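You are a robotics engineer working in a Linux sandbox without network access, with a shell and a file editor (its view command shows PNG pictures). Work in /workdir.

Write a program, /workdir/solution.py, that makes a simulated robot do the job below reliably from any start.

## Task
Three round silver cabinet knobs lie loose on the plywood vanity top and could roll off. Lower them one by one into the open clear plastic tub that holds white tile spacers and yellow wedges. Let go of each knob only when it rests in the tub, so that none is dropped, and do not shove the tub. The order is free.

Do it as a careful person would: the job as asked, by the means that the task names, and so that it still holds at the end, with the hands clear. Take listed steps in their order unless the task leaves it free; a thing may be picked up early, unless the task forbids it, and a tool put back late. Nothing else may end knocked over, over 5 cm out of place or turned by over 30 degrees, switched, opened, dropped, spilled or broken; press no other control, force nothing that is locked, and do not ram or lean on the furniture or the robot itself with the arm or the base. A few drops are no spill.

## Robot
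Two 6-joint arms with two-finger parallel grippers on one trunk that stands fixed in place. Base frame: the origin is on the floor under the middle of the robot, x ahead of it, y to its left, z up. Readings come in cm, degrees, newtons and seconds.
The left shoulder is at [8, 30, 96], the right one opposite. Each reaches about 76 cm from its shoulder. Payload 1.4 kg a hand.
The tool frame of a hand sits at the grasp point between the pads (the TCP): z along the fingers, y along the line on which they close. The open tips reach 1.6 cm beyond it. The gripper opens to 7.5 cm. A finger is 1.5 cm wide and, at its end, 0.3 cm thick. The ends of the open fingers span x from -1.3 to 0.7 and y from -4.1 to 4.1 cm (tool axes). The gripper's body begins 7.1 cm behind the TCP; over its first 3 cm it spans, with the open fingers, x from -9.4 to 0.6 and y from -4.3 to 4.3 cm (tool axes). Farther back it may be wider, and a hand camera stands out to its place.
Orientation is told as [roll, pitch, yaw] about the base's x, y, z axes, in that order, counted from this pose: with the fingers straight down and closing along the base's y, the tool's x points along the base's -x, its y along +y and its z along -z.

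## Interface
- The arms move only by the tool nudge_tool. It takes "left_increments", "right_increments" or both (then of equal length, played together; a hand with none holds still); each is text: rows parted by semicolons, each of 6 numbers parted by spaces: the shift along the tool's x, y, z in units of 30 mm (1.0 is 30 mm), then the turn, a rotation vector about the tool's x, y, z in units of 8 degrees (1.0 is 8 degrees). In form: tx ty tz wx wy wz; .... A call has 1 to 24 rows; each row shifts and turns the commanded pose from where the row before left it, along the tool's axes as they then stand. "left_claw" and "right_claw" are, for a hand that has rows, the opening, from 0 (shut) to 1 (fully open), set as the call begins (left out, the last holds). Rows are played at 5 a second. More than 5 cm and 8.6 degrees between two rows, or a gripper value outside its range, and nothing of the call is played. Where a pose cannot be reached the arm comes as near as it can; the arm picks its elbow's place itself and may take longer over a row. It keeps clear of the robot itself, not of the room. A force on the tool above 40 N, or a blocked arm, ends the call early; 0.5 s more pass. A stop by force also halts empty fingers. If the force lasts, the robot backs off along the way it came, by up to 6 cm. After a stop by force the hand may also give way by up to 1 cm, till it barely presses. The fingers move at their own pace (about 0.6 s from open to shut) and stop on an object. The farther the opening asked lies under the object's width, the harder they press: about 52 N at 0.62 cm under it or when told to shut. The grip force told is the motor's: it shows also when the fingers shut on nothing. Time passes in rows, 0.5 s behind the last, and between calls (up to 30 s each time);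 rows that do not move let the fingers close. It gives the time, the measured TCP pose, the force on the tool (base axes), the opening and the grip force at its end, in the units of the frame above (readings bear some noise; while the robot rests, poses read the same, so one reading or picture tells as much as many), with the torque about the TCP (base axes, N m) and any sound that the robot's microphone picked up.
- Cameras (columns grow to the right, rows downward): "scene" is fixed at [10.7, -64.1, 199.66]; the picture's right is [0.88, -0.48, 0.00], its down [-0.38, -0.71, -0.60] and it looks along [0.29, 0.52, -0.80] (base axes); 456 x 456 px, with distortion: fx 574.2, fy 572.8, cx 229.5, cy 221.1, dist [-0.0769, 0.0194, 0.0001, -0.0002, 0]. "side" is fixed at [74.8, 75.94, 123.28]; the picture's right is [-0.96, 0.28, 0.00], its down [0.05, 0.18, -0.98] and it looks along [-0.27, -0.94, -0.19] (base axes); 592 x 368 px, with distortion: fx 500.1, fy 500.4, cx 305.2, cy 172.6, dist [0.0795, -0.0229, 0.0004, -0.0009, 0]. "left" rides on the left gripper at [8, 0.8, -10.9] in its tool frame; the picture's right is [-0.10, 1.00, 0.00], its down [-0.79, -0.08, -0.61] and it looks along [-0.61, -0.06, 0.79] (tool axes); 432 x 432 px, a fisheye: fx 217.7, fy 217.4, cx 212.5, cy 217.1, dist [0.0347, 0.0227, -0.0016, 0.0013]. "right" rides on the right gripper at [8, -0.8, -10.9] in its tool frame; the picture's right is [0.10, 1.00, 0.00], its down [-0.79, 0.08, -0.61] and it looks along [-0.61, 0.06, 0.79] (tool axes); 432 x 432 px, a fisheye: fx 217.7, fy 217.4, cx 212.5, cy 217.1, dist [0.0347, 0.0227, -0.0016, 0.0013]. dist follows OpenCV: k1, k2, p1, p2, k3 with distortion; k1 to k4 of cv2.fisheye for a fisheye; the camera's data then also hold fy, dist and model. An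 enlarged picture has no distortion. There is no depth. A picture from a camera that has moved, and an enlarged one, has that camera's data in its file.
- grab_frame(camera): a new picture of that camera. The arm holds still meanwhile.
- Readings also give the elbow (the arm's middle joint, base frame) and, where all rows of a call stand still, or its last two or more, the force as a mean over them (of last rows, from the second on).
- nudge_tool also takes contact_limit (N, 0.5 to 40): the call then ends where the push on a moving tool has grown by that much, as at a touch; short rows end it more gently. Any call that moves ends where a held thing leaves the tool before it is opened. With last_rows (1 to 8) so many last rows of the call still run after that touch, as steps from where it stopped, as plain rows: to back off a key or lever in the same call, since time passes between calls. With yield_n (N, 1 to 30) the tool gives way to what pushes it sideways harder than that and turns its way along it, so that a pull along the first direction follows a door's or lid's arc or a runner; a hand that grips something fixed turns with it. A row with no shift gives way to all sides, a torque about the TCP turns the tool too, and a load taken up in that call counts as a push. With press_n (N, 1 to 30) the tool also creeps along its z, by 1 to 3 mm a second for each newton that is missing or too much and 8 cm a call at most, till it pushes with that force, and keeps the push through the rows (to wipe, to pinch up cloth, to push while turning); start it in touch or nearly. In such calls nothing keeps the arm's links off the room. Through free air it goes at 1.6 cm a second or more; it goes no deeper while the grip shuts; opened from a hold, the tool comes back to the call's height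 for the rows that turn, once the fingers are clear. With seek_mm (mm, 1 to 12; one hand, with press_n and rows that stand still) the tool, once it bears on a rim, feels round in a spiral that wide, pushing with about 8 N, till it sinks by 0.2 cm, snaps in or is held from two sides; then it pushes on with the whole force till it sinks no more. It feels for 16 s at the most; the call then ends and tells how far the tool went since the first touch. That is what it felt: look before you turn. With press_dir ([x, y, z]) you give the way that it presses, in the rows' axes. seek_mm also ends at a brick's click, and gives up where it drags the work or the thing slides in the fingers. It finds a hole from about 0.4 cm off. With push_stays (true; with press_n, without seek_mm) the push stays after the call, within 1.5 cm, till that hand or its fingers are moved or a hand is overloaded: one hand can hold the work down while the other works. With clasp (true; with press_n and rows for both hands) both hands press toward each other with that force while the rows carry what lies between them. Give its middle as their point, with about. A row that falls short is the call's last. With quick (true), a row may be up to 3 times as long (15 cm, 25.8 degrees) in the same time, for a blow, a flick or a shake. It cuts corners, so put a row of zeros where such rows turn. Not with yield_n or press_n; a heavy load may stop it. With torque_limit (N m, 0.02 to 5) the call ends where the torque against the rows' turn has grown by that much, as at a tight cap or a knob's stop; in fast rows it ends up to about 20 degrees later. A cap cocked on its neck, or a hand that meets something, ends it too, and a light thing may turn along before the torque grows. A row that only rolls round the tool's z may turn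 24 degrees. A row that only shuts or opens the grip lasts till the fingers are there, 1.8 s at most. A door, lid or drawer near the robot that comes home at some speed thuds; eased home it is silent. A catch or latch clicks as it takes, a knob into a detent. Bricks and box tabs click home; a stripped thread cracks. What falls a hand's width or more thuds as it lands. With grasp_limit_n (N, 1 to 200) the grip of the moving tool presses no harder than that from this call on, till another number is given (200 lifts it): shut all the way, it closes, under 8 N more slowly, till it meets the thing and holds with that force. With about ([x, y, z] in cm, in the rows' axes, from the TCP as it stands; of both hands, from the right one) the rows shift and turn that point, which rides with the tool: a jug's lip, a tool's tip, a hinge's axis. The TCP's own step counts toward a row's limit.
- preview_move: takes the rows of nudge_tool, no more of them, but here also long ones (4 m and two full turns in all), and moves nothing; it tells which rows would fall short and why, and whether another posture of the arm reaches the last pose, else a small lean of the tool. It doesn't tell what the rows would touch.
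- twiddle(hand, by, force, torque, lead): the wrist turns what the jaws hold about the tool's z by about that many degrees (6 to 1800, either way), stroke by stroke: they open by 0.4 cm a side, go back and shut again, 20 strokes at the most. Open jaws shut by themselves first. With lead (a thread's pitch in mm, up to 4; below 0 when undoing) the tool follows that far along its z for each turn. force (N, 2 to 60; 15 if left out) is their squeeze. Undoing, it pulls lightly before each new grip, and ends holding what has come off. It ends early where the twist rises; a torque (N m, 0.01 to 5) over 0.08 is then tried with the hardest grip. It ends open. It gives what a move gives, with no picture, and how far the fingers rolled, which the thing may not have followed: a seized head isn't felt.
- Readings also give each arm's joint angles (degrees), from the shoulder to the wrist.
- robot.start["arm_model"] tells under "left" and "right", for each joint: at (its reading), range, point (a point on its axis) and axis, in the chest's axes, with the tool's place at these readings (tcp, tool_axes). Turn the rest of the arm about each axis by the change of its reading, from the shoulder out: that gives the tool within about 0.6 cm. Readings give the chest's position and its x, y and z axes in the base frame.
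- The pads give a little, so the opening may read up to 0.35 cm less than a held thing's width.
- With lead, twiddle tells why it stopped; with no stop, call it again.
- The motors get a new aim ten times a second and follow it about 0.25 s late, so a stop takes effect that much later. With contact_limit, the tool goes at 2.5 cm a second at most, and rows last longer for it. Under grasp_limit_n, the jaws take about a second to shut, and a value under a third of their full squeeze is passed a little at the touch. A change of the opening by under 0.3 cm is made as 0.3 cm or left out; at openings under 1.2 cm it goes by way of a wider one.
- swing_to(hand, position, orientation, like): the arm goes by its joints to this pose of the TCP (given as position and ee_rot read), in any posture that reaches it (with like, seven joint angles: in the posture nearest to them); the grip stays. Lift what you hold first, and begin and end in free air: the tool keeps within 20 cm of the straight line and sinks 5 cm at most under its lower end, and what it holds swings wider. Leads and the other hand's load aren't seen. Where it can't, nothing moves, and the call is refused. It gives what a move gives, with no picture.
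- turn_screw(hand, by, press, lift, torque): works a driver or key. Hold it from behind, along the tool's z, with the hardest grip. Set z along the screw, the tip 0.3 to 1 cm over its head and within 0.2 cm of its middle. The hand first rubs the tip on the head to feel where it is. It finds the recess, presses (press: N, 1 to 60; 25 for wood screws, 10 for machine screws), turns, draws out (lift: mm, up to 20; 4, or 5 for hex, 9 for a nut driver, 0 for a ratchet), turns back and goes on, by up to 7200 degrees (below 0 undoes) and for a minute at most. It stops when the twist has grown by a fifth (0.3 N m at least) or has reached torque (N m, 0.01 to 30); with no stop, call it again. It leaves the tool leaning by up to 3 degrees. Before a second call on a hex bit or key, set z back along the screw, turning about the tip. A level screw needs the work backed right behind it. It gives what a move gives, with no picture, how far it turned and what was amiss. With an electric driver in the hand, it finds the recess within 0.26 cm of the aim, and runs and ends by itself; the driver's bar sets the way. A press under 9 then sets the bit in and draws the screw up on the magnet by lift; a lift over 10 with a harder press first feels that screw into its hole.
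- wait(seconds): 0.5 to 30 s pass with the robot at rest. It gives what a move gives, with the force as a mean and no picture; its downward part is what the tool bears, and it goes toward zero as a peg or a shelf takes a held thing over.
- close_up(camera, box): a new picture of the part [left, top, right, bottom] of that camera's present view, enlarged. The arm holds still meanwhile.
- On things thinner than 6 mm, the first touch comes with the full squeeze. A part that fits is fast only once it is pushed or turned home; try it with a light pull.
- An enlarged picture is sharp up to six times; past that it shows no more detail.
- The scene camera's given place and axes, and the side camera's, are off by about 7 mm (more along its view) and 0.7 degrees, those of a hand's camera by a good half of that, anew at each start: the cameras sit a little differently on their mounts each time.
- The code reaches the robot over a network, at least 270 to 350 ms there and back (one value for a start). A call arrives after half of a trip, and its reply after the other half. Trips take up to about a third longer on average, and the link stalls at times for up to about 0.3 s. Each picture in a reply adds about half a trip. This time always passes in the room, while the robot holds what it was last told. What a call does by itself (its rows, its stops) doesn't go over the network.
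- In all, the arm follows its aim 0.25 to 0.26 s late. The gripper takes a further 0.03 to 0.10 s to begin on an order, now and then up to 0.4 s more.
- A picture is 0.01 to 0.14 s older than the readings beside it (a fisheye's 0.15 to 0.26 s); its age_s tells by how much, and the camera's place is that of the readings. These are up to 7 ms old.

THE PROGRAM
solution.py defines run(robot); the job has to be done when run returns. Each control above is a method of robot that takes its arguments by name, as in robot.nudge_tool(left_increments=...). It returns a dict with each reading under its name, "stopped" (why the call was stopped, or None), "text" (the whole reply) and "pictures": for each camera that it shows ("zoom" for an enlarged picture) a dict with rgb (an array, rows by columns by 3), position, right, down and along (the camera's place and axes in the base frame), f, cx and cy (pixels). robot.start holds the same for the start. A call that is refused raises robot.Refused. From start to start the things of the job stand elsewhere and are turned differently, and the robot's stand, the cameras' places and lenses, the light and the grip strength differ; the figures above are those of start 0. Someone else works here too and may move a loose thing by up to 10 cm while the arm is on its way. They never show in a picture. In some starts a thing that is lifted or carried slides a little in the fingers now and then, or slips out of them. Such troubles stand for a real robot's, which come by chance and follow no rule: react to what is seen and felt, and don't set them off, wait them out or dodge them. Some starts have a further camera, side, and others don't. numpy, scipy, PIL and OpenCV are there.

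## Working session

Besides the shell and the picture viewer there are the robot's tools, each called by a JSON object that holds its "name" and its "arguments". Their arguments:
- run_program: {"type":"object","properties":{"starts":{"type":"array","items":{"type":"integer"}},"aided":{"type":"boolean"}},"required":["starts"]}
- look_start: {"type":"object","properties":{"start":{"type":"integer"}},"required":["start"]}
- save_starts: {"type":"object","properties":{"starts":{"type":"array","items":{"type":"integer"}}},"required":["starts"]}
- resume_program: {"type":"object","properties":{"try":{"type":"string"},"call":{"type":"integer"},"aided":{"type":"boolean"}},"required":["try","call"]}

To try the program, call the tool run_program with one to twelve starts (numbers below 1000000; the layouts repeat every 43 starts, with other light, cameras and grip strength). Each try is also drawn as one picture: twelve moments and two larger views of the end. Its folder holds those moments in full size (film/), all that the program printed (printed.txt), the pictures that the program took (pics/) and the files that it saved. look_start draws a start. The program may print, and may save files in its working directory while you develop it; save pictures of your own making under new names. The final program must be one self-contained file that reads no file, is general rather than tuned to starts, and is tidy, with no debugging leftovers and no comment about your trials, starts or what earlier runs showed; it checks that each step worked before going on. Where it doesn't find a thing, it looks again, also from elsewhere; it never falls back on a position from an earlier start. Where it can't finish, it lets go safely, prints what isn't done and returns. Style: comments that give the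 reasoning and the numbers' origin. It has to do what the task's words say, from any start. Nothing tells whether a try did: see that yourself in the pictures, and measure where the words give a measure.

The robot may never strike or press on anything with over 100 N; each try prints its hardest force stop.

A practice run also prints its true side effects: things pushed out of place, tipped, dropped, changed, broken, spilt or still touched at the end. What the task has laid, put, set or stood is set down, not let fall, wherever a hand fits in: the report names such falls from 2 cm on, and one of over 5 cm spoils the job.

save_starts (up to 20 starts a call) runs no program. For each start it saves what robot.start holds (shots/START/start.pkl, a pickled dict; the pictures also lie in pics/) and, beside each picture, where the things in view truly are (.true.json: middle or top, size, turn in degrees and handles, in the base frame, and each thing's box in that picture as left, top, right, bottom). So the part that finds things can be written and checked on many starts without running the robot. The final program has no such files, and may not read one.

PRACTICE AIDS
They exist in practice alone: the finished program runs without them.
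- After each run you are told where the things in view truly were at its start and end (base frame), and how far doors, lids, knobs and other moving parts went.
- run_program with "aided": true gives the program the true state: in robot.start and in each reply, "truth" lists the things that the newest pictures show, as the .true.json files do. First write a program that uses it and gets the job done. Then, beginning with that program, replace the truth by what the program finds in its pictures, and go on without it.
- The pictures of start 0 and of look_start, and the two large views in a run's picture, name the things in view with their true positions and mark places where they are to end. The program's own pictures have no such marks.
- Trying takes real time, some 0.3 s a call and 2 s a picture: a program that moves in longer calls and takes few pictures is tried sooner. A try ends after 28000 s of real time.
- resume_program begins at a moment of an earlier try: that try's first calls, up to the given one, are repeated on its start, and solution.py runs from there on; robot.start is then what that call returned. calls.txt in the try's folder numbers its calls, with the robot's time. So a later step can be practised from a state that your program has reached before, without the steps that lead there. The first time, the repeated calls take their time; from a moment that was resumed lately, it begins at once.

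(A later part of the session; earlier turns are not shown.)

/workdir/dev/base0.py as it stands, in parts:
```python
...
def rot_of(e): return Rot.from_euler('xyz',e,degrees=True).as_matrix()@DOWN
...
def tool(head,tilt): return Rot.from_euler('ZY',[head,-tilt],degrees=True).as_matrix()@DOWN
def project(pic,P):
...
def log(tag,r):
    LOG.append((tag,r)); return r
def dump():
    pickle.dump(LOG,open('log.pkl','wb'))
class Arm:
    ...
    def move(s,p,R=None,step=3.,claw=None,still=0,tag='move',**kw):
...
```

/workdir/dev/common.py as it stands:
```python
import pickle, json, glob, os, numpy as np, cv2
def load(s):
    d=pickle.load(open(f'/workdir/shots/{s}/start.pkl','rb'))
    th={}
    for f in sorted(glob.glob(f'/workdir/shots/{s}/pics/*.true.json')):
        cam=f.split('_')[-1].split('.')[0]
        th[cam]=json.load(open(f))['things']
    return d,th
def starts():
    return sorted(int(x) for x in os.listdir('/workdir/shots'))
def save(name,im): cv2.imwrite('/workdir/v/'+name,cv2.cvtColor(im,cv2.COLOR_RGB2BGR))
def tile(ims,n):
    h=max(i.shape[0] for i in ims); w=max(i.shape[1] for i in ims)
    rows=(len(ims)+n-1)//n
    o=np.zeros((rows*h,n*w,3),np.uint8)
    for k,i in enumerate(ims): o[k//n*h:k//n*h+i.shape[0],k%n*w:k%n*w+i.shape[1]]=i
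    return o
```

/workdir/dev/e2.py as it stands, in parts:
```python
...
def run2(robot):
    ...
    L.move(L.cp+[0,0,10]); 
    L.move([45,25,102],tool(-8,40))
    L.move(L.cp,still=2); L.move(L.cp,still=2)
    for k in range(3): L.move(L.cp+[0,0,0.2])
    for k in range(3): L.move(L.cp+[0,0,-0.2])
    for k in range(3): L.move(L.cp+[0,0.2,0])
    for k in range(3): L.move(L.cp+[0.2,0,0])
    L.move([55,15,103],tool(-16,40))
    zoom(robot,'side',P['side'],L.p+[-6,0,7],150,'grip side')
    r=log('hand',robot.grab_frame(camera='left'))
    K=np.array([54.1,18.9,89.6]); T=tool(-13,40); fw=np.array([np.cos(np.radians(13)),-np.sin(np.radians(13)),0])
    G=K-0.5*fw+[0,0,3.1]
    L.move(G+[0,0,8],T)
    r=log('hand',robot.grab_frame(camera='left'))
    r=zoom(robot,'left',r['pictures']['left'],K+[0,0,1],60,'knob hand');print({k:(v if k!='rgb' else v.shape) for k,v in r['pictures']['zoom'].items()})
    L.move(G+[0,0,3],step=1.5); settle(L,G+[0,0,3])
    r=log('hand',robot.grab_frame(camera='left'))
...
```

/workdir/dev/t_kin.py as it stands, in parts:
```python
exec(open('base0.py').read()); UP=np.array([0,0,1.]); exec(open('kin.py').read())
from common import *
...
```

```bash
cd /workdir; d=$(ls -d runs/* | tail -1); echo $d; cut -c1-700 $d/printed.txt; ls $d/pics/*.png
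```

```text
runs/003_start0
move left t 1.5 cmd [39.66 29.98 98.68] err [-0.04  0.19 -0.63] rerr [0.01 1.   0.1 ] F [-1.5 -1.2 -2.6] w 7.5 0.1 None [] [0.0, 25.3, 0.0, 73.6, 82.1, 90.4, -0.4]
move left t 3.8 cmd [ 45.  25. 102.] err [ 0.12  0.11 -0.23] rerr [0.16 0.58 0.06] F [1.5 0.2 1.2] w 7.5 0.1 None [] [7.0, 0.8, 0.0, 101.3, 38.5, 89.5, -0.7]
move left t 5.3 cmd [ 45.  25. 102.] err [ 0.11  0.13 -0.23] rerr [0.08 0.59 0.1 ] F [ 2.3 -0.2  1.1] w 7.5 0.0 None [] [6.9, 0.8, 0.0, 101.3, 38.5, 89.4, -0.7]
move left t 6.7 cmd [ 45.  25. 102.] err [ 0.11  0.13 -0.23] rerr [0.08 0.59 0.1 ] F [ 3.4 -1.   1.6] w 7.5 0.1 None [] [6.9, 0.8, 0.0, 101.3, 38.5, 89.4, -0.7]
move left t 7.8 cmd [ 45.   25.  102.2] err [ 0.1   0.1  -0.42] rerr [0.08 0.59 0.1 ] F [ 1.8  0.8 -2.2] w 7.5 0.0 None [] [7.0, 0.8, 0.0, 101.3, 38.6, 89.4, -0.7]
move left t 8.8 cmd [ 45.   25.  102.4] err [ 0.07  0.07 -0.6 ] rerr [0.08 0.59 0.1 ] F [-2.5  0.3 -2.5] w 7.5 0.1 None [] [7.0, 0.7, 0.0, 101.3, 38.6, 89.4, -0.7]
move left t 9.8 cmd [ 45.   25.  102.6] err [ 0.08  0.14 -0.52] rerr [0.08 0.59 0.1 ] F [-0.9 -0.2 -2.5] w 7.5 0.1 None [] [6.9, 0.7, 0.0, 100.6, 39.3, 89.4, -0.7]
move left t 11.0 cmd [ 45.   25.  102.4] err [ 0.07  0.11 -0.32] rerr [0.08 0.59 0.1 ] F [ 1.8  0.1 -0.5] w 7.5 0.1 None [] [7.0, 0.7, 0.0, 100.6, 39.3, 89.4, -0.7]
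move left t 12.0 cmd [ 45.   25.  102.2] err [ 0.07  0.1  -0.12] rerr [0.08 0.59 0.1 ] F [ 2.6 -0.2  1.7] w 7.5 0.0 None [] [7.0, 0.7, 0.0, 100.7, 39.3, 89.4, -0.7]
move left t 13.1 cmd [ 45.  25. 102.] err [ 0.05  0.05 -0.1 ] rerr [0.08 0.59 0.  ] F [ 4.6 -0.4  2.5] w 7.5 0.0 None [] [7.0, 0.7, 0.0, 101.1, 38.8, 89.4, -0.7]
move left t 14.1 cmd [ 45.   25.2 102. ] err [ 0.03 -0.02 -0.17] rerr [0.1  0.69 0.2 ] F [ 3.9 -0.9  2.1] w 7.5 0.0 None [] [6.8, 0.7, 0.0, 101.3, 38.8, 89.3, -0.8]
move left t 15.2 cmd [ 45.   25.4 102. ] err [ 0.05 -0.07 -0.17] rerr [0.02 0.7  0.24] F [ 3.6 -0.8  1.3] w 7.5 0.1 None [] [6.6, 0.7, 0.0, 101.3, 38.8, 89.2, -0.8]
move left t 16.2 cmd [ 45.   25.6 102. ] err [ 0.09  0.01 -0.2 ] rerr [0.02 0.7  0.34] F [ 2.3 -0.1  1.2] w 7.5 0.1 None [] [6.1, 0.7, 0.0, 101.3, 38.8, 89.0, -1.1]
move left t 17.3 cmd [ 45.2  25.6 102. ] err [-0.1  -0.02 -0.2 ] rerr [0.02 0.7  0.34] F [-3.4  0.  -1.6] w 7.5 0.1 None [] [6.2, 0.7, 0.0, 101.2, 38.8, 89.0, -1.1]
move left t 18.3 cmd [ 45.4  25.6 102. ] err [-0.29  0.06 -0.19] rerr [0.02 0.7  0.34] F [-4.  -0.5 -1.9] w 7.5 0.0 None [] [6.0, 0.7, 0.0, 101.2, 38.8, 88.9, -1.2]
move left t 19.4 cmd [ 45.6  25.6 102. ] err [-0.4   0.05 -0.12] rerr [0.01 0.6  0.34] F [-7.1  0.4 -3.7] w 7.5 0.0 None [] [6.0, 0.9, 0.0, 101.0, 38.8, 88.9, -1.2]
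move left t 21.3 cmd [ 55.  15. 103.] err [-0.2   0.13  0.22] rerr [-0.24 -0.56 -0.06] F [-9.5  3.  -5.3] w 7.5 0.1 None [] [17.1, 27.1, 0.0, 65.7, 46.7, 90.6, 0.8]
move left t 23.6 cmd [ 53.61  19.01 100.7 ] err [-0.22 -0.21 -0.37] rerr [ 0.29  0.55 -0.07] F [ 7.9 -1.9  3. ] w 7.5 0.0 None [] [13.4, 21.4, 0.0, 79.8, 39.4, 90.4, 0.2]
{'position': array([ 40.84,  22.59, 103.66]), 'right': array([0.3 , 0.95, 0.07]), 'down': array([ 0.2 , -0.13,  0.97]), 'along': array([ 0.93, -0.28, -0.22]), 'f': 556.1, 'cx': 238.1, 'cy': 580.9, 'age_s': 0.17, 'rgb': (432, 432, 3)}
move left t 26.4 cmd [53.61 19.01 95.7 ] err [-0.03 -0.05  0.35] rerr [ 0.01 -0.31  0.16] F [-1.2  0.6  1.8] w 7.5 0.1 None [] [13.2, 21.4, 0.0, 89.9, 28.3, 90.3, 0.2]
corr left t 27.5 cmd [53.65 19.06 95.35] err [-0.05 -0.04  0.48] rerr [-0.02 -0.41  0.16] F [-0.1 -0.8  1.5] w 7.5 0.1 None [] [13.1, 21.5, 0.0, 90.3, 27.8, 90.2, 0.2]
corr left t 28.6 cmd [53.66 19.06 95.22] err [-0.04 -0.06  0.55] rerr [-0.02 -0.41  0.16] F [-0.4  0.1  1.7] w 7.5 0.0 None [] [13.1, 21.5, 0.0, 90.5, 27.5, 90.3, 0.2]
move left t 31.6 cmd [53.66 19.06 92.22] err [ 0.03 -0.1   0.64] rerr [ 0.06 -0.42  0.03] F [-2.4 -0.4  1.1] w 4.5 0.0 None [] [13.1, 22.9, 0.0, 95.3, 21.3, 90.2, 0.0]
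corr left t 32.6 cmd [53.58 19.11 92.06] err [ 0.08 -0.14  0.52] rerr [ 0.06 -0.42  0.03] F [ 0.8 -0.3  1.9] w 4.5 0.1 None [] [13.1, 23.1, 0.0, 95.7, 20.8, 90.2, 0.0]
move left t 35.7 cmd [53.58 19.11 92.06] err [ 0.29 -0.19  0.61] rerr [ 0.04 -0.83 -0.01] F [-0.1 -0.8  2.1] w 0.0 35.2 None [] [13.1, 23.2, 0.0, 95.6, 20.4, 90.3, 0.0]
move left t 39.5 cmd [ 53.58  19.11 103.06] err [ 0.07 -0.09 -0.48] rerr [ 0.04  0.19 -0.  ] F [-6.6  1.2 -5.4] w 0.0 35.7 None [] [13.0, 22.0, 0.0, 74.0, 44.1, 90.0, 0.0]
[{'name': 'cabinet knob', 'centre': [60.3, 17.4, 90.8], 'size': [3.2, 3.2, 2.5], 'yaw': 68.0, 'tilt': 0, 'foot_top_z': [89.6, 92.1]}, {'name': 'clear plastic tub', 'centre': [66.5, 4.9, 93.5], 'size': [13.5, 15.0, 7.8], 'yaw': -94.0, 'tilt': 0, 'foot_top_z': [89.6, 97.4]}, {'name': 'cabinet knob', 'centre': [46.7, -11.1, 90.8], 'size': [3.2, 3.2, 2.5], 'yaw': -66.0, 'tilt': 0, 'foot_top_z': [89.6, 92.1]}, {'name': 'cabinet knob', 'centre': [52.0, -1.1, 90.8], 'size': [3.2, 3.2, 2.5], 'yaw': 30.0, 'tilt': 0, 'foot_top_z': [89.6, 92.1]}]
move left t 42.9 cmd [ 65.5   5.3 102. ] err [0.24 0.09 0.33] rerr [-0.26 -0.33  0.24] F [ 7.2 -2.1  0.9] w 0.0 35.7 None [] [22.5, 58.4, 0.0, 22.0, 45.2, 90.5, 0.5]
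[{'name': 'cabinet knob', 'centre': [60.3, 17.4, 90.8], 'size': [3.2, 3.2, 2.5], 'yaw': 68.0, 'tilt': 0, 'foot_top_z': [89.6, 92.1]}, {'name': 'clear plastic tub', 'centre': [66.5, 4.9, 93.5], 'size': [13.5, 15.0, 7.8], 'yaw': -94.0, 'tilt': 0, 'foot_top_z': [89.6, 97.4]}, {'name': 'cabinet knob', 'centre': [46.7, -11.1, 90.8], 'size': [3.2, 3.2, 2.5], 'yaw': -66.0, 'tilt': 0, 'foot_top_z': [89.6, 92.1]}, {'name': 'cabinet knob', 'centre': [52.0, -1.1, 90.8], 'size': [3.2, 3.2, 2.5], 'yaw': 30.0, 'tilt': 0, 'foot_top_z': [89.6, 92.1]}, {'name': 'levelling wedge', 'centre': [64.1, 4.7, 92.2], 'size': [9.0, 1.9, 1.4], 'yaw': 84.0, 'tilt': 0, 'foot_top_z': [91.5, 92.9]}, {'name': 'levelling wed
move left t 45.1 cmd [65.5  5.3 93.5] err [0.22 0.18 8.37] rerr [0.   0.32 0.24] F [ 4.5 -0.7  0.9] w 0.0 34.7 stopped in row 2 (left hand): the force on the tool changed by as much as was asked; the commanded pose now lies on the row's line, as far along as the tool got [] [22.4, 59.6, 0.0, 20.0, 46.6, 90.4, 0.5]
clock: 45.1
left_position: [65.72, 5.48, 101.87]
left_ee_rot: [-0.2, -53.7, -21.6]
left_force: [4.5, -0.7, 0.9]
left_moment: [0.05, 0.08, 0.02]
left_gripper_width: 0.0
left_gripper_force: 34.7
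left_joint angles: [22.4, 59.6, 0.0, 20.0, 46.6, 90.4, 0.5]
left_elbow: [28.89, 20.61, 109.3]
right_position: [39.83, -30.05, 88.55]
right_ee_rot: [0.4, -0.5, 0.0]
right_force: [0.5, 1.1, 0.0]
right_moment: [-0.01, -0.01, -0.01]
right_gripper_width: 7.5
right_gripper_force: 0.1
right_joint angles: [-0.2, 26.6, 0.0, 93.3, 59.7, 89.6, -0.2]
right_elbow: [19.81, -30.09, 119.59]
left joints allow a turn about the tool's z of: [120.0, -120.0]
chest position: [0.01, 0.01, 96.0]
chest axes: [[1.0, 0.0, 0.0], [0.0, 1.0, 0.0], [0.0, 0.0, 1.0]]
stopped in row 2 (left hand): the force on the tool changed by as much as was asked; the commanded pose now lies on the row's line, as far along as the tool got
[{'name': 'cabinet knob', 'centre': [60.3, 17.4, 90.8], 'size': [3.2, 3.2, 2.5], 'yaw': 68.0, 'tilt': 0, 'foot_top_z': [89.6, 92.1]}, {'name': 'clear plastic tub', 'centre': [66.5, 4.9, 93.5], 'size': [13.5, 15.0, 7.8], 'yaw': -94.0, 'tilt': 0, 'foot_top_z': [89.6, 97.4]}, {'name': 'cabinet knob', 'centre': [46.7, -11.1, 90.8], 'size': [3.2, 3.2, 2.5], 'yaw': -66.0, 'tilt': 0, 'foot_top_z': [89.6, 92.1]}, {'name': 'cabinet knob', 'centre': [52.0, -1.1, 90.8], 'size': [3.2, 3.2, 2.5], 'yaw': 30.0, 'tilt': 0, 'foot_top_z': [89.6, 92.1]}, {'name': 'levelling wedge', 'centre': [64.1, 4.7, 92.2], 'size': [9.0, 1.9, 1.4], 'yaw': 84.0, 'tilt': 0, 'foot_top_z': [91.5, 92.9]}, {'name': 'levelling wed
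move left t 47.8 cmd [ 65.72   5.48 101.87] err [-0.15 -0.02 -0.68] rerr [0.21 0.67 0.12] F [ 0.2 -0.5 -2.1] w 3.0 0.0 None [] [22.4, 56.9, 0.0, 26.8, 43.1, 90.4, 0.4]
clock: 47.8
left_position: [65.57, 5.46, 101.19]
left_ee_rot: [-0.1, -53.3, -21.8]
left_force: [0.2, -0.5, -2.1]
left_mean force: [1.48, -0.56, -0.92]
left_moment: [-0.05, 0.02, 0.03]
left_gripper_width: 3.0
left_gripper_force: 0.0
left_joint angles: [22.4, 56.9, 0.0, 26.8, 43.1, 90.4, 0.4]
left_elbow: [28.3, 20.79, 110.39]
right_position: [39.84, -30.05, 88.55]
right_ee_rot: [0.4, -0.5, 0.0]
right_force: [0.5, 0.3, -0.6]
right_mean force: [0.08, -0.02, 0.13]
right_moment: [0.0, -0.03, 0.0]
right_gripper_width: 7.5
right_gripper_force: 0.1
right_joint angles: [-0.2, 26.6, 0.0, 93.3, 59.7, 89.6, -0.2]
right_elbow: [19.81, -30.09, 119.59]
left joints allow a turn about the tool's z of: [120.0, -120.0]
chest position: [0.01, 0.01, 96.0]
chest axes: [[1.0, 0.0, 0.0], [0.0, 1.0, 0.0], [0.0, 0.0, 1.0]]
[{'name': 'cabinet knob', 'centre': [60.3, 17.4, 90.8], 'size': [3.2, 3.2, 2.5], 'yaw': 68.0, 'tilt': 0, 'foot_top_z': [89.6, 92.1]}, {'name': 'clear plastic tub', 'centre': [66.5, 4.9, 93.5], 'size': [13.5, 15.0, 7.8], 'yaw': -94.0, 'tilt': 0, 'foot_top_z': [89.6, 97.4]}, {'name': 'cabinet knob', 'centre': [46.7, -11.1, 90.8], 'size': [3.2, 3.2, 2.5], 'yaw': -66.0, 'tilt': 0, 'foot_top_z': [89.6, 92.1]}, {'name': 'cabinet knob', 'centre': [52.0, -1.1, 90.8], 'size': [3.2, 3.2, 2.5], 'yaw': 30.0, 'tilt': 0, 'foot_top_z': [89.6, 92.1]}, {'name': 'levelling wedge', 'centre': [64.1, 4.7, 92.2], 'size': [9.0, 1.9, 1.4], 'yaw': 84.0, 'tilt': 0, 'foot_top_z': [91.5, 92.9]}, {'name': 'levelling wed
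move left t 49.4 cmd [ 64.72   5.48 109.87] err [ 0.63  0.06 -6.78] rerr [-0.22 -0.23  0.04] F [ 2.8 -0.8  0.9] w 3.0 0.0 None [] [22.5, 58.0, 0.0, 20.7, 47.0, 90.4, 0.4]
runs/003_start0/pics/000_left.png
runs/003_start0/pics/000_right.png
runs/003_start0/pics/000_scene.png
runs/003_start0/pics/000_side.png
runs/003_start0/pics/022_zoom.png
runs/003_start0/pics/023_left.png
runs/003_start0/pics/025_left.png
runs/003_start0/pics/026_zoom.png
runs/003_start0/pics/031_left.png
runs/003_start0/pics/032_zoom.png
runs/003_start0/pics/033_zoom.png
runs/003_start0/pics/037_left.png
runs/003_start0/pics/038_zoom.png
runs/003_start0/pics/039_zoom.png
runs/003_start0/pics/041_left.png
runs/003_start0/pics/042_zoom.png
runs/003_start0/pics/044_zoom.png
runs/003_start0/pics/046_zoom.png
runs/003_start0/pics/049_left.png
runs/003_start0/pics/050_zoom.png
runs/003_start0/pics/052_left.png
runs/003_start0/pics/053_zoom.png
runs/003_start0/pics/055_zoom.png
runs/003_start0/pics/058_left.png
```

```bash
cd /workdir/dev; cat > show.py <<'E'
import sys,glob
from common import *
d=sys.argv[1]; 
if not os.path.isdir(d): d=sorted(glob.glob('/workdir/runs/*'+d+'*'))[-1]
n=int(sys.argv[2]); names=sys.argv[3:]
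ims=[]
for k in names:
    for f in sorted(glob.glob(f'{d}/pics/{k}*.png')):
        im=cv2.imread(f)[:,:,::-1].copy(); cv2.putText(im,os.path.basename(f)[:-4],(5,20),0,0.6,(0,255,0),2); ims.append(im)
save('a.png',tile(ims,n))
E
python3 show.py 003_ 3 022 025 026 031 032 033 037 038 039 041 042 044
```

```text
(no output)
```

View /workdir/v/a.png

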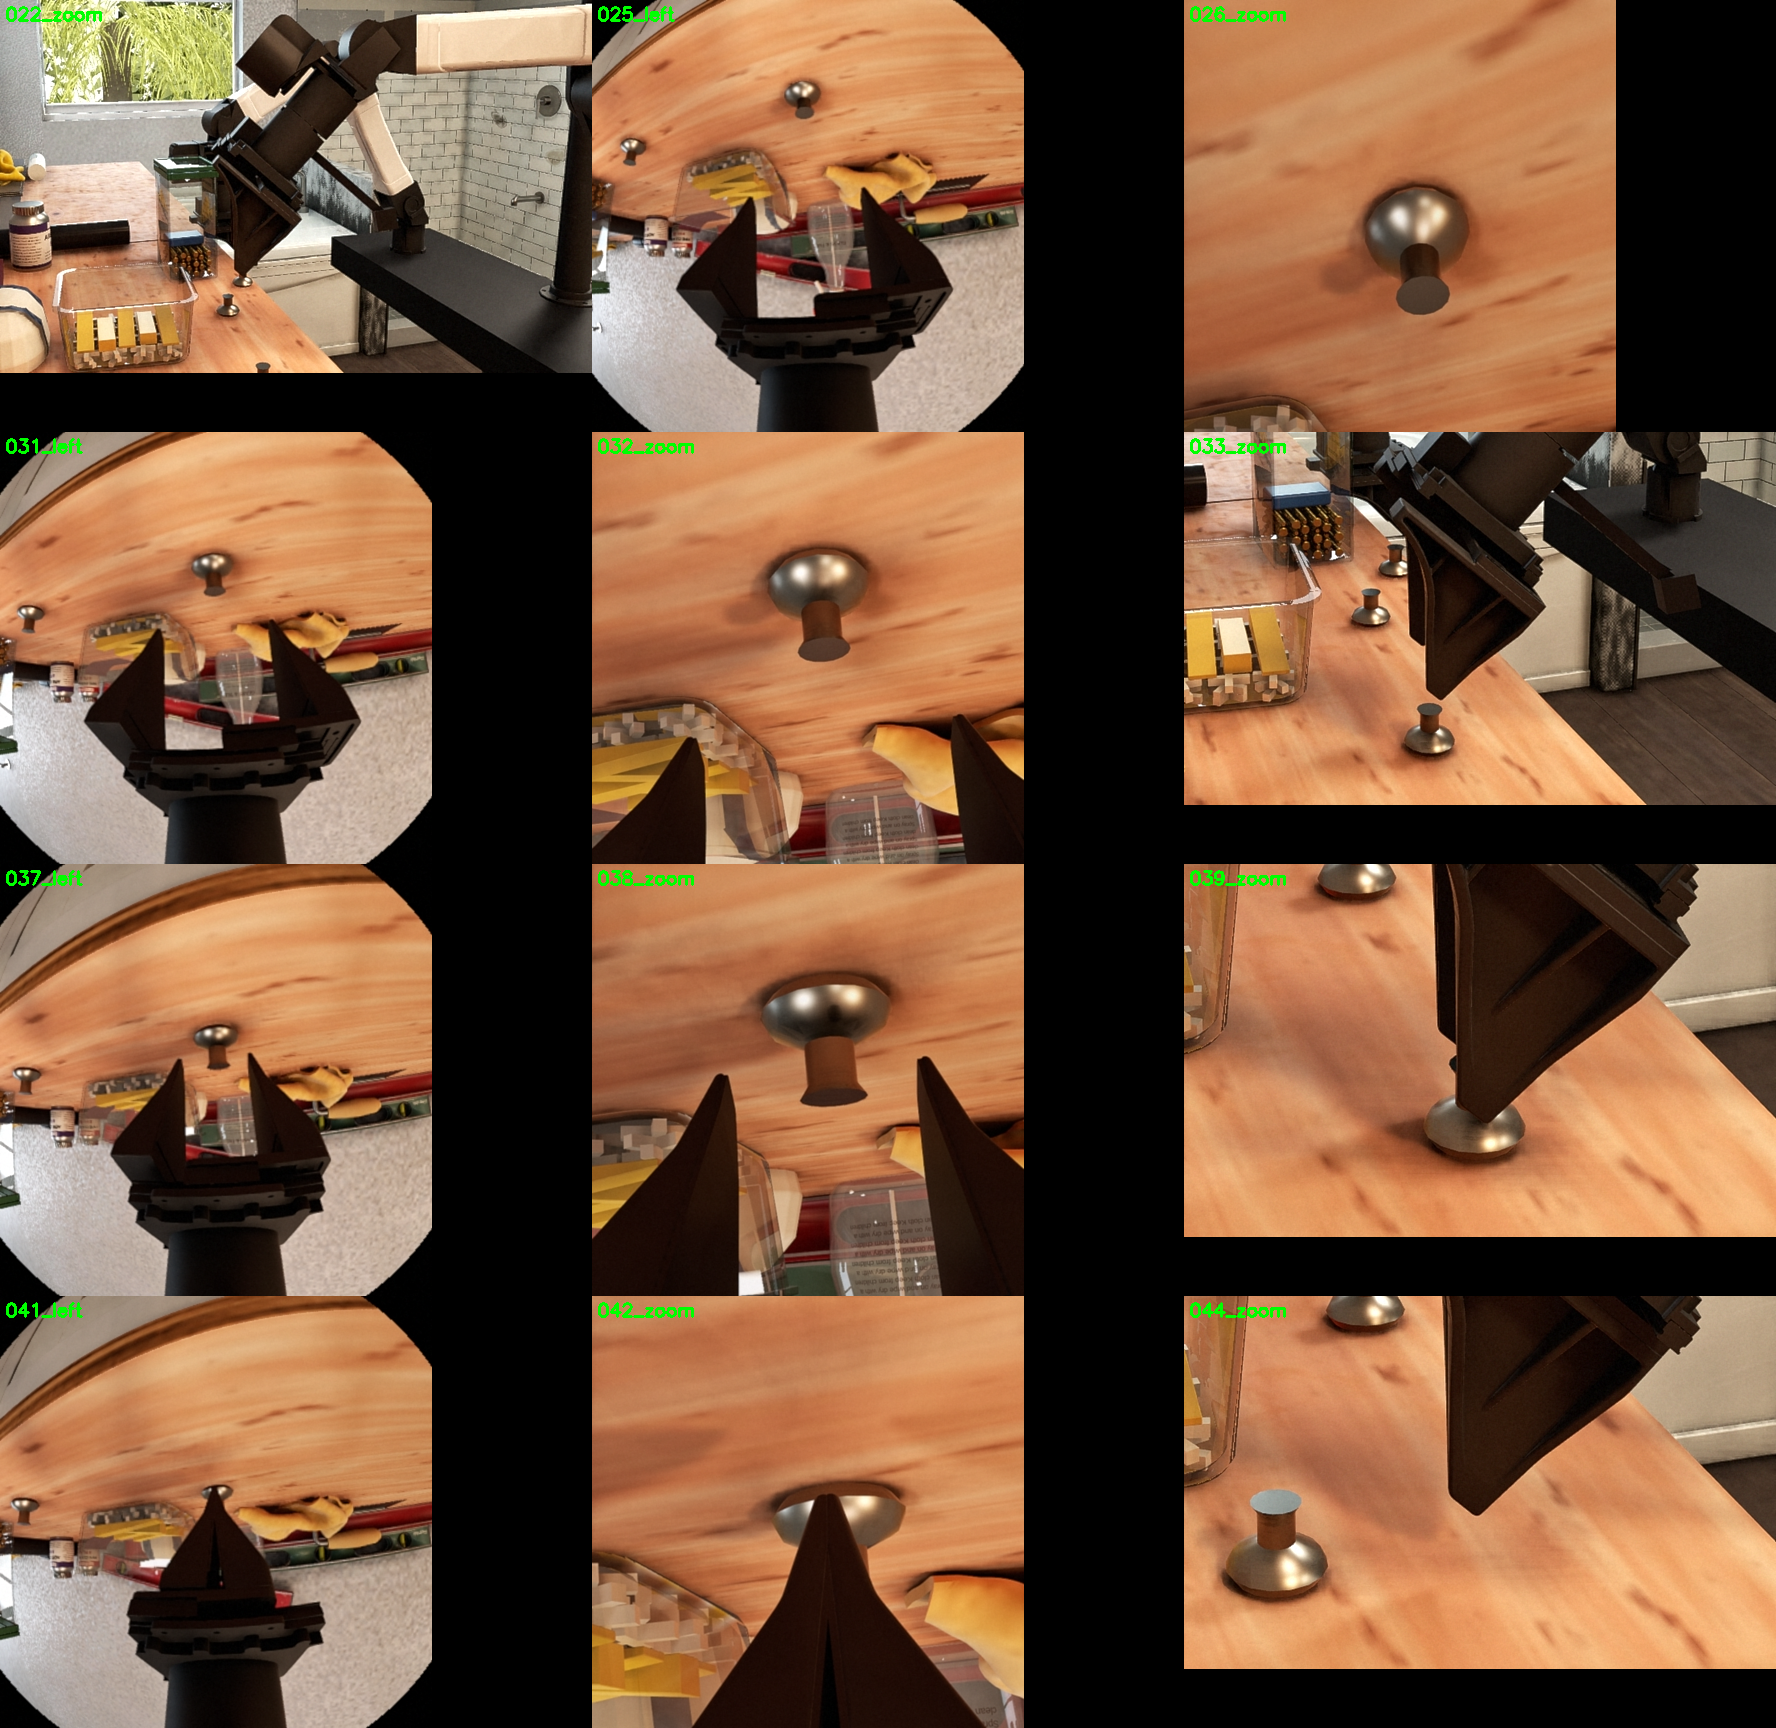

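```bash
cd /workdir/dev; cat > m1.py <<'E'
exec(open('base0.py').read())
from common import *
LOG=pickle.load(open('../runs/003_start0/log.pkl','rb'))
Z=[(t,r) for t,r in LOG if t=='grip side']
ims=[]
for k,(x0,x1,z0,z1,sc) in [(3,(-7,3,-7,3,80)),(2,(-7,3,-7,3,80)),(0,(-20,12,-28,4,25)),(1,(-13,11,-20,4,33))]:
    r=Z[k][1]; pic=r['pictures']['zoom']; p=np.array(r['left_position']); R=rot_of(r['left_ee_rot']); w=r['left_gripper_width']
    xs=np.arange(x0,x1,1/sc); zs=np.arange(z0,z1,1/sc); X,Zz=np.meshgrid(xs,zs)
    y=w/2 if k in(2,3) else 0
    P=p+np.stack([X,0*X+y,Zz],-1).reshape(-1,3)@R.T
    uv=project(pic,P).reshape(*X.shape,2).astype(np.float32)
    im=cv2.remap(pic['rgb'],uv[...,0],uv[...,1],cv2.INTER_LINEAR); im=(255*(im/255.)**0.55).astype(np.uint8)
    st=1 if sc>50 else 2
    for x in range(x0,x1):
        if x%st==0: cv2.line(im,(int((x-x0)*sc),0),(int((x-x0)*sc),2000),(0,255,0) if x==0 else (0,120,255),1); cv2.putText(im,str(x),(int((x-x0)*sc),12),0,0.45,(255,255,255),1)
    for z in range(z0,z1):
        if z%st==0: cv2.line(im,(0,int((z-z0)*sc)),(2000,int((z-z0)*sc)),(0,255,0) if z==0 else (0,120,255),1); cv2.putText(im,str(z),(0,int((z-z0)*sc)),0,0.45,(255,255,255),1)
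    ims.append(im)
save('a.png',tile(ims,2))
E
python3 m1.py
```

```text
Traceback (most recent call last):
  File "/workdir/dev/m1.py", line 7, in <module>
    r=Z[k][1]; pic=r['pictures']['zoom']; p=np.array(r['left_position']); R=rot_of(r['left_ee_rot']); w=r['left_gripper_width']
                                                     ~^^^^^^^^^^^^^^^^^
KeyError: 'left_position'
```

View /workdir/v/a.png

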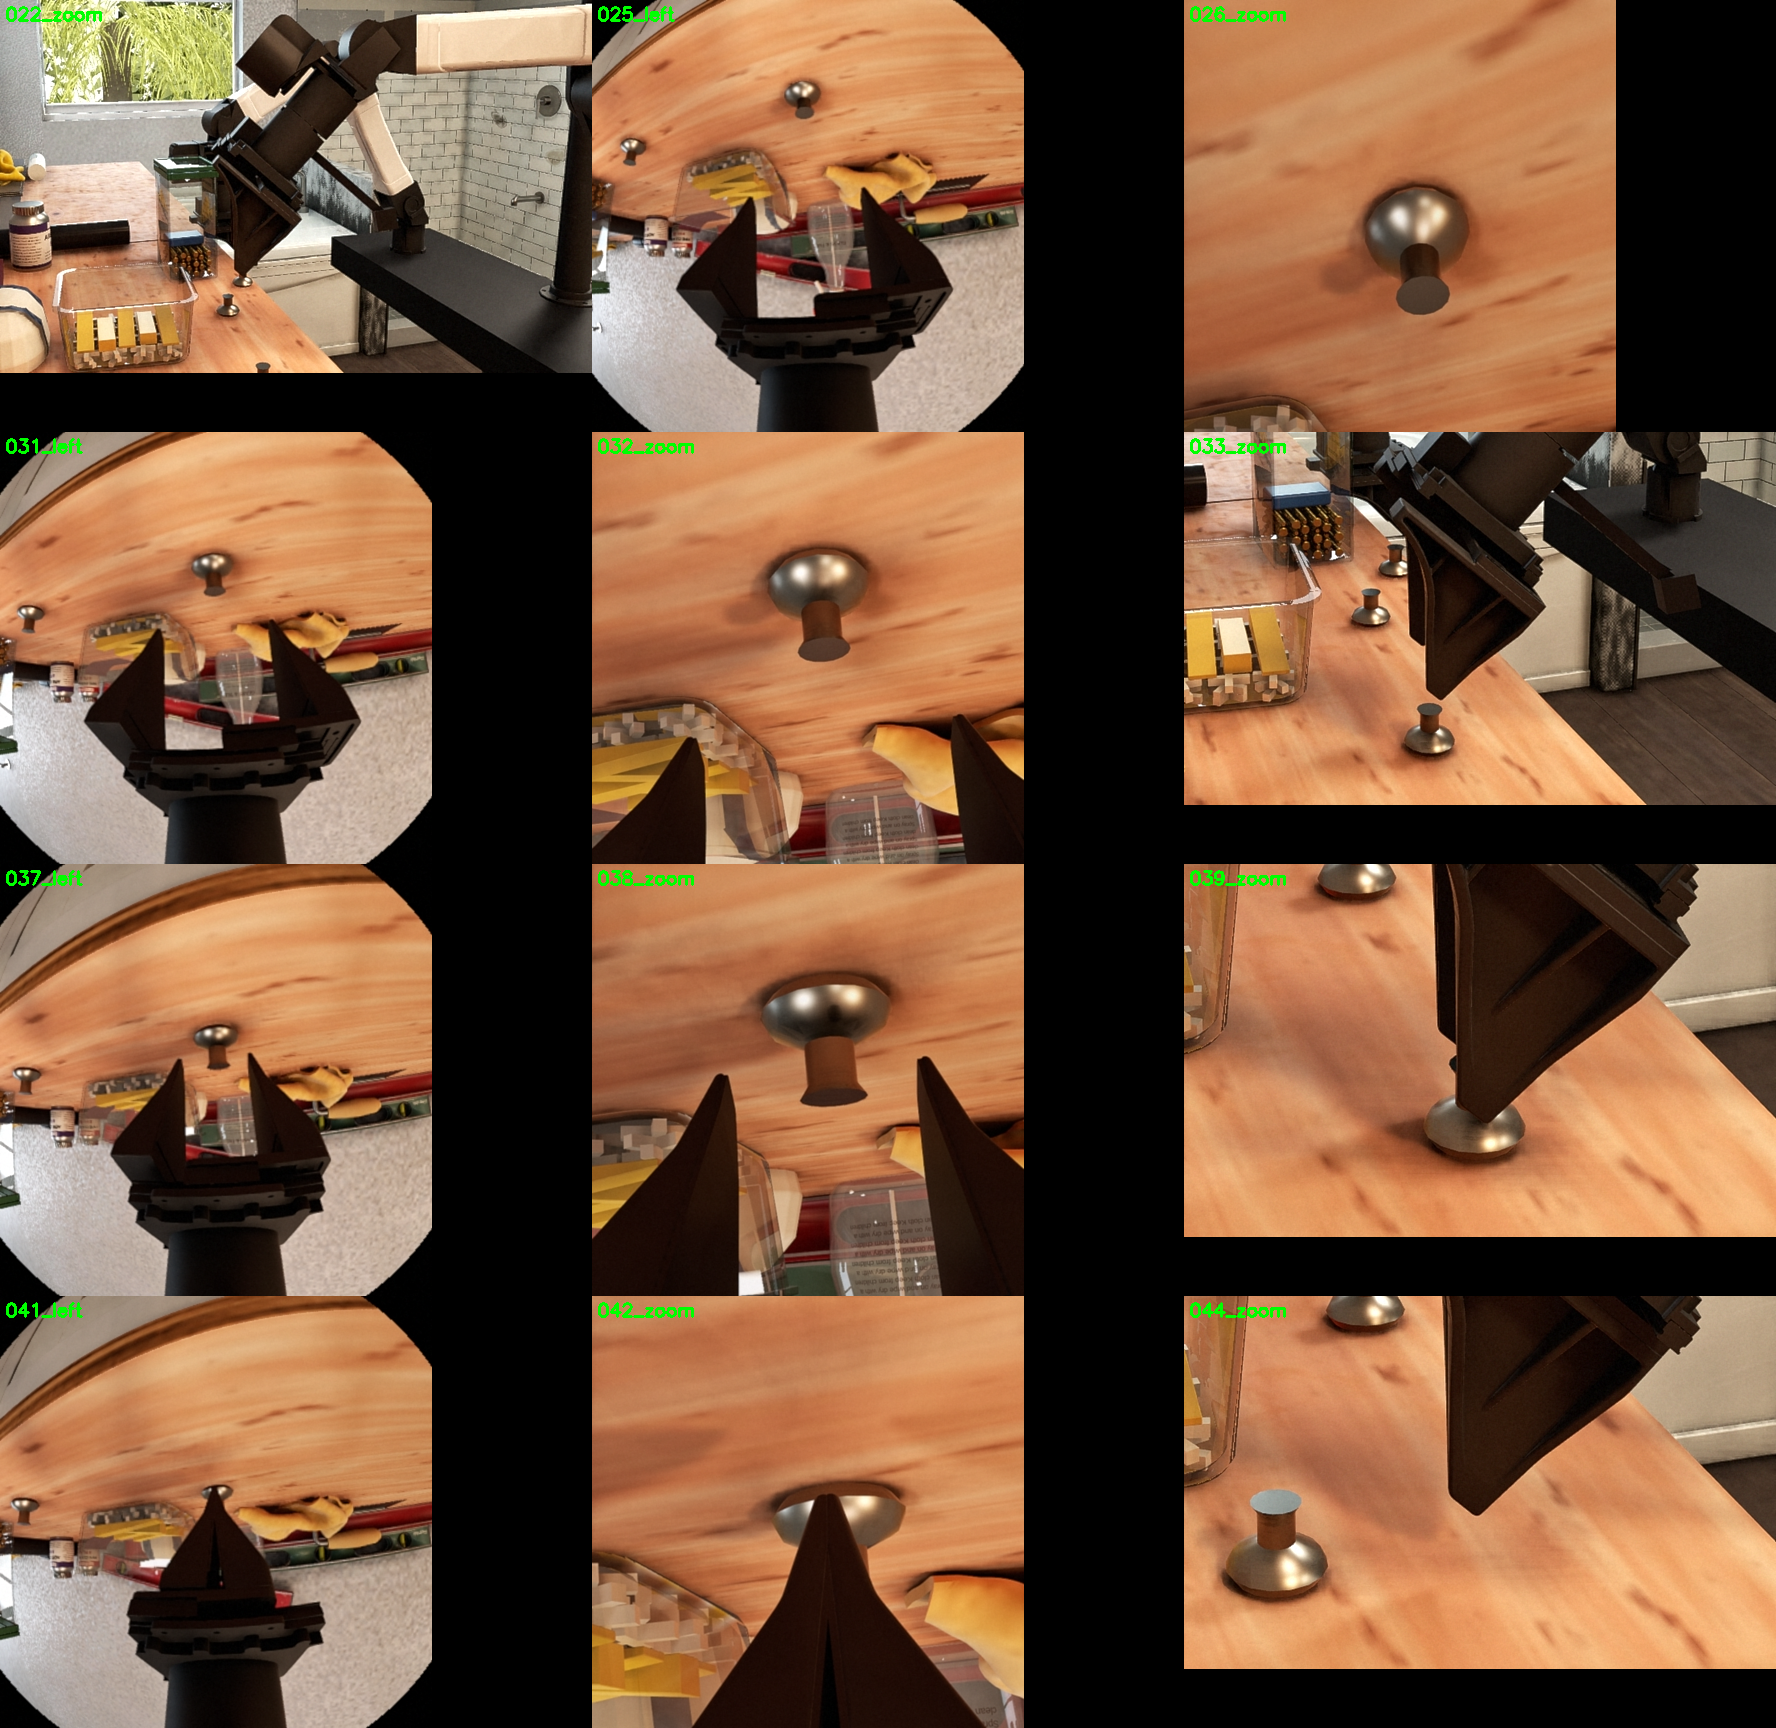

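```bash
cd /workdir/dev; python3 - <<'E'
import re
s=open('m1.py').read()
s=s.replace("Z=[(t,r) for t,r in LOG if t=='grip side']","""last={}
Z=[]
for t,r in LOG:
    last={**last,**r}
    if t=='grip side': Z.append((t,dict(last))); print(r.keys(), r['text'])""")
open('m1.py','w').write(s)
E
python3 m1.py
```

```text
dict_keys(['stopped', 'text', '1.25 times; it has an f, cx and cy of its own', 'truth', 'pictures']) 1.25 times; it has an f, cx and cy of its own
dict_keys(['stopped', 'text', '2.10 times; it has an f, cx and cy of its own', 'truth', 'pictures']) 2.10 times; it has an f, cx and cy of its own
dict_keys(['stopped', 'text', '4.22 times; it has an f, cx and cy of its own', 'truth', 'pictures']) 4.22 times; it has an f, cx and cy of its own
dict_keys(['stopped', 'text', '4.22 times; it has an f, cx and cy of its own', 'truth', 'pictures']) 4.22 times; it has an f, cx and cy of its own
dict_keys(['stopped', 'text', '4.17 times; it has an f, cx and cy of its own', 'truth', 'pictures']) 4.17 times; it has an f, cx and cy of its own
dict_keys(['stopped', 'text', '1.88 times; it has an f, cx and cy of its own', 'truth', 'pictures']) 1.88 times; it has an f, cx and cy of its own
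dict_keys(['stopped', 'text', '2.34 times; it has an f, cx and cy of its own', 'truth', 'pictures']) 2.34 times; it has an f, cx and cy of its own
dict_keys(['stopped', 'text', '2.35 times; it has an f, cx and cy of its own', 'truth', 'pictures']) 2.35 times; it has an f, cx and cy of its own
```

View /workdir/v/a.png

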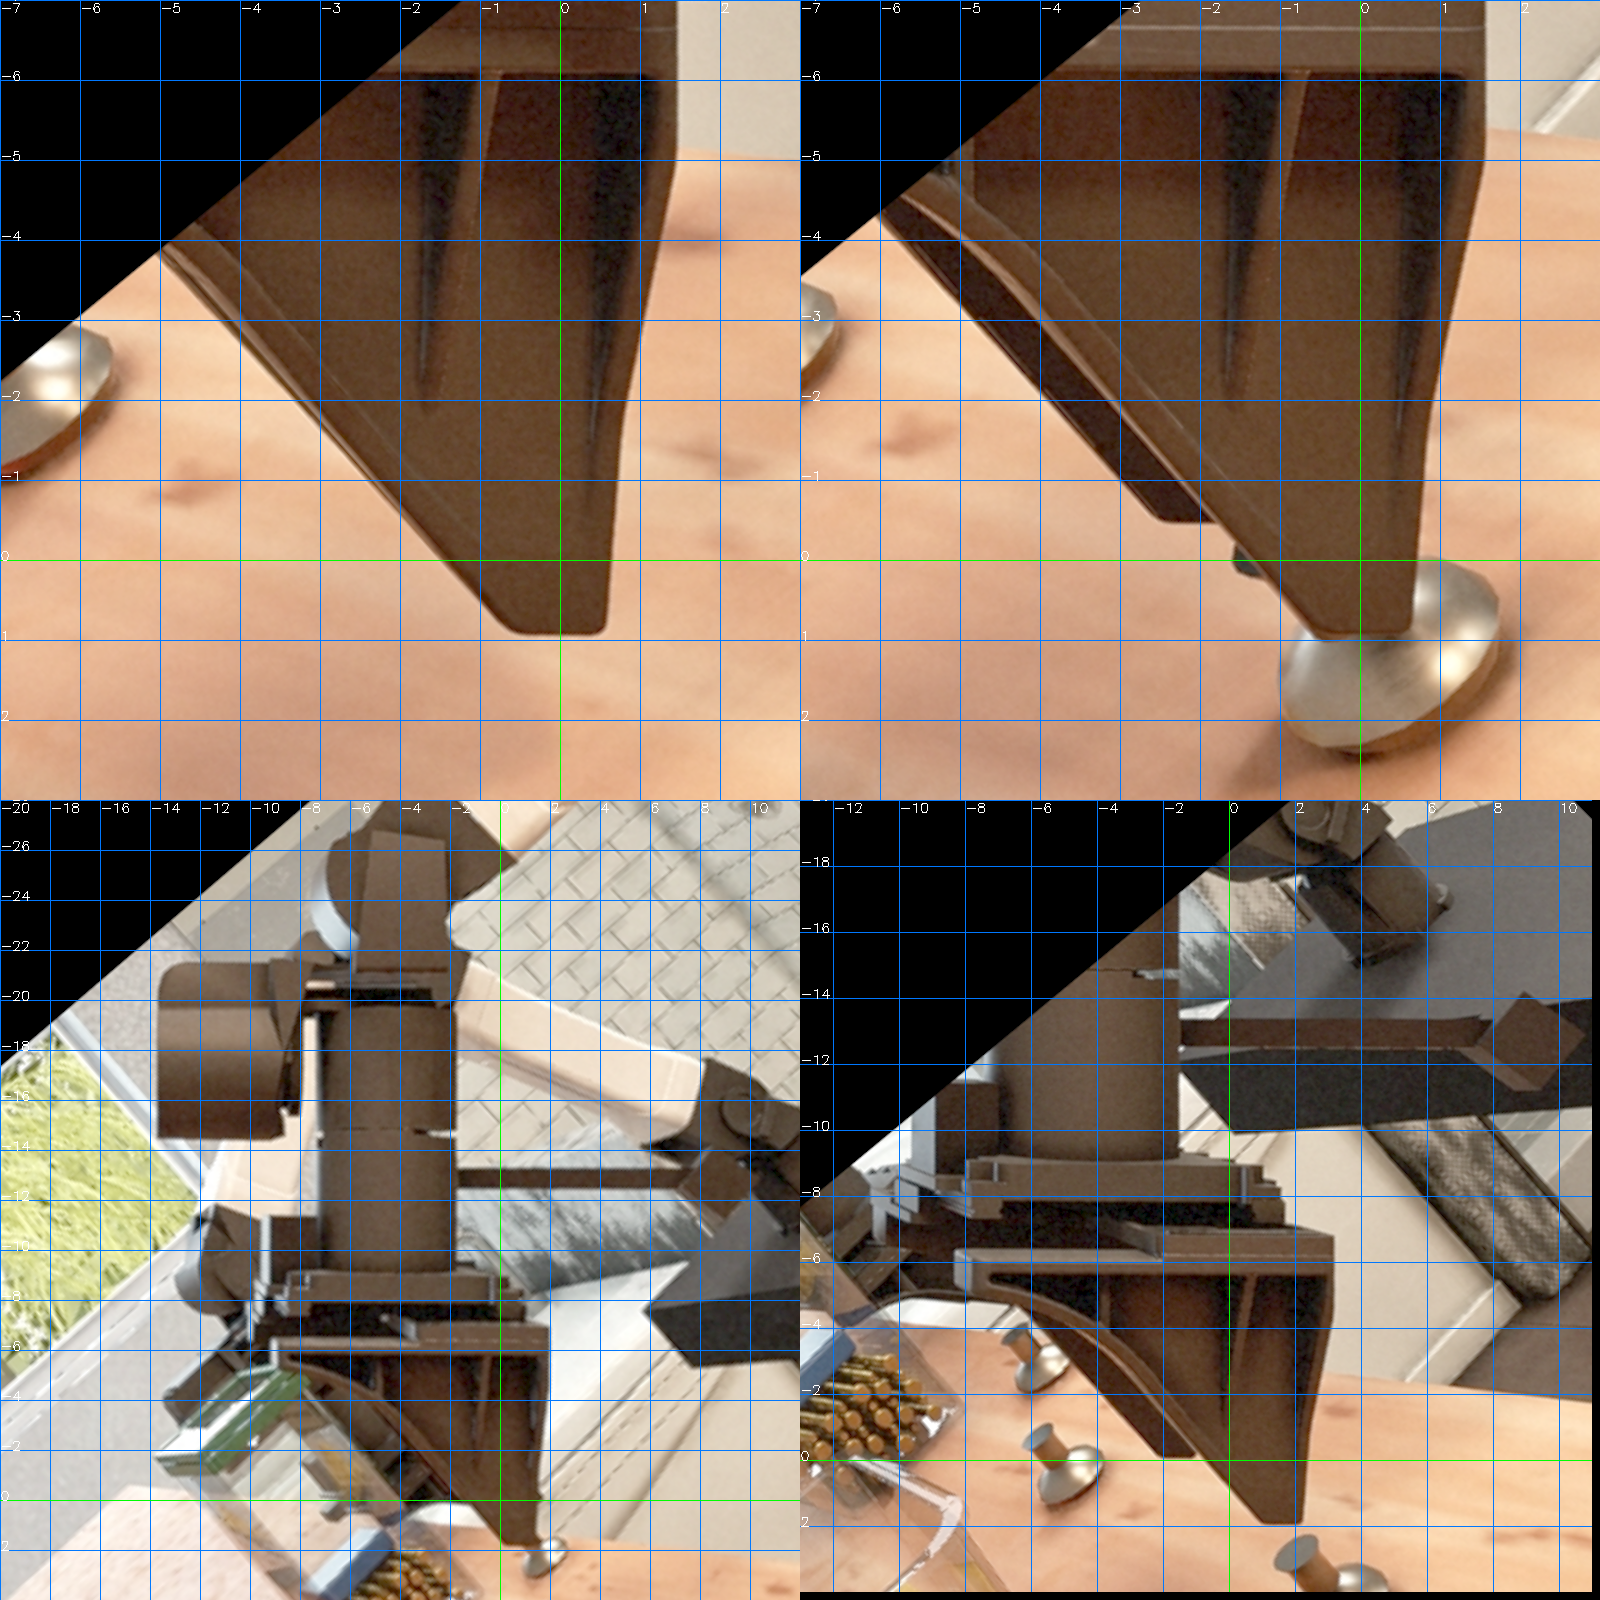

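```bash
cd /workdir/dev; cat > e3.py <<'E'
def run(robot):
    try: run2(robot)
    finally: dump()
def zoom(robot,cam,pic,P,half,tag):
    u,v=project(pic,P)[0]; h,w=pic['rgb'].shape[:2]
    u=np.clip(u,half,w-half); v=np.clip(v,half,h-half)
    r=robot.close_up(camera=cam,box=[int(u-half),int(v-half),int(u+half),int(v+half)]); log(tag,r); tr(r); return r
def tr(r):
    print('   TRUTH',[(t['name'][:5],t['centre'],t['tilt']) for t in r['truth'] if 'knob' in t['name'] or 'tub' in t['name']])
def settle(L,p,n=2):
    for i in range(n):
        L.move(L.cp+(np.array(p)-L.p),tag='corr')
def pick(robot,L,K,head,tilt,P,lim):
    T=tool(head,tilt); fw=np.array([np.cos(np.radians(head)),np.sin(np.radians(head)),0])
    G=K+[0,0,1.4]-T@np.array([0.55,0,0.95])
    L.move(G+[0,0,8],T,claw=0.6)
    L.move(G+[0,0,2.5],step=1.5); settle(L,G+[0,0,2.5],1)
    r=log('hand',robot.grab_frame(camera='left'))
    r=zoom(robot,'left',r['pictures']['left'],K+[0,0,2],65,'knob hand')
    L.move(L.cp+G-L.p,step=1,claw=0.6); settle(L,G,1)
    r=log('hand',robot.grab_frame(camera='left'))
    zoom(robot,'left',r['pictures']['left'],K+[0,0,2],65,'knob hand')
    zoom(robot,'side',P['side'],L.p,40,'grip side')
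    L.move(L.cp,claw=0,still=1,grasp_limit_n=lim)
    zoom(robot,'left',r['pictures']['left'],K+[0,0,2],65,'knob hand')
    zoom(robot,'side',P['side'],L.p,40,'grip side')
    L.move(L.cp+[0,0,11],step=2)
    zoom(robot,'side',P['side'],L.p,40,'grip side')
def run2(robot):
    st=robot.start; log('start',st); P=st['pictures']
    L=Arm(robot,'left'); R=Arm(robot,'right')
    L.move(L.cp+[0,0,10]); 
    L.move([45,25,102],tool(-8,40))
    pick(robot,L,np.array([54.1,18.9,89.6]),-13,40,P,20)
    L.move([66.3,7.8,102],tool(-21,57),step=2)
    r=log('hand',robot.grab_frame(camera='left'))
    zoom(robot,'left',r['pictures']['left'],np.array([66.5,4.9,93]),110,'tub hand')
    zoom(robot,'side',P['side'],L.p+[-3,0,-2],100,'grip side')
    L.move(L.cp+[0,0,-4.5],step=1)
    for i in range(9):
        L.move(L.cp+[0,0,-0.4])
    zoom(robot,'side',P['side'],L.p+[-2,0,0],60,'grip side')
    r=log('hand',robot.grab_frame(camera='left'))
    L.move(L.cp+[0,0,0.5])
    r=L.move(L.cp,claw=0.4,still=2)
    r=zoom(robot,'side',P['side'],L.p+[-2,0,0],60,'grip side')
    L.move(L.cp+[-2,0.7,8],step=2)
    r=log('hand',robot.grab_frame(camera='left'))
    L.move([52,0,102],tool(-34,40))
    pick(robot,L,np.array([52,-1.1,89.6]),-34,40,P,40)
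    L.move([65.5,2,102],tool(-25,57),step=2)
    r=log('hand',robot.grab_frame(camera='left'))
    zoom(robot,'left',r['pictures']['left'],np.array([66.5,4.9,93]),110,'tub hand')
    L.move(L.cp+[0,0,-3.5],step=1)
    r=L.move(L.cp+[0,0,-5],step=0.3,contact_limit=4); L.cp=L.p.copy()
    r=zoom(robot,'side',P['side'],L.p+[-2,0,0],60,'grip side')
    print(robot.wait(seconds=0.5)['text'])
    r=L.move(L.cp,claw=0.4,still=2)
    r=zoom(robot,'side',P['side'],L.p+[-2,0,0],60,'grip side')
    L.move(L.cp+[-2,0.7,8],step=2)
    r=log('hand',robot.grab_frame(camera='left'))
    zoom(robot,'left',r['pictures']['left'],np.array([66.5,4.9,93]),110,'tub hand')
    zoom(robot,'scene',P['scene'],np.array([66.5,4.9,93]),60,'tub scene')
    print([t for t in r['truth'] if 'screw' not in t['name']])
E
cat base0.py e3.py > ../solution.py
```

```text
(no output)
```

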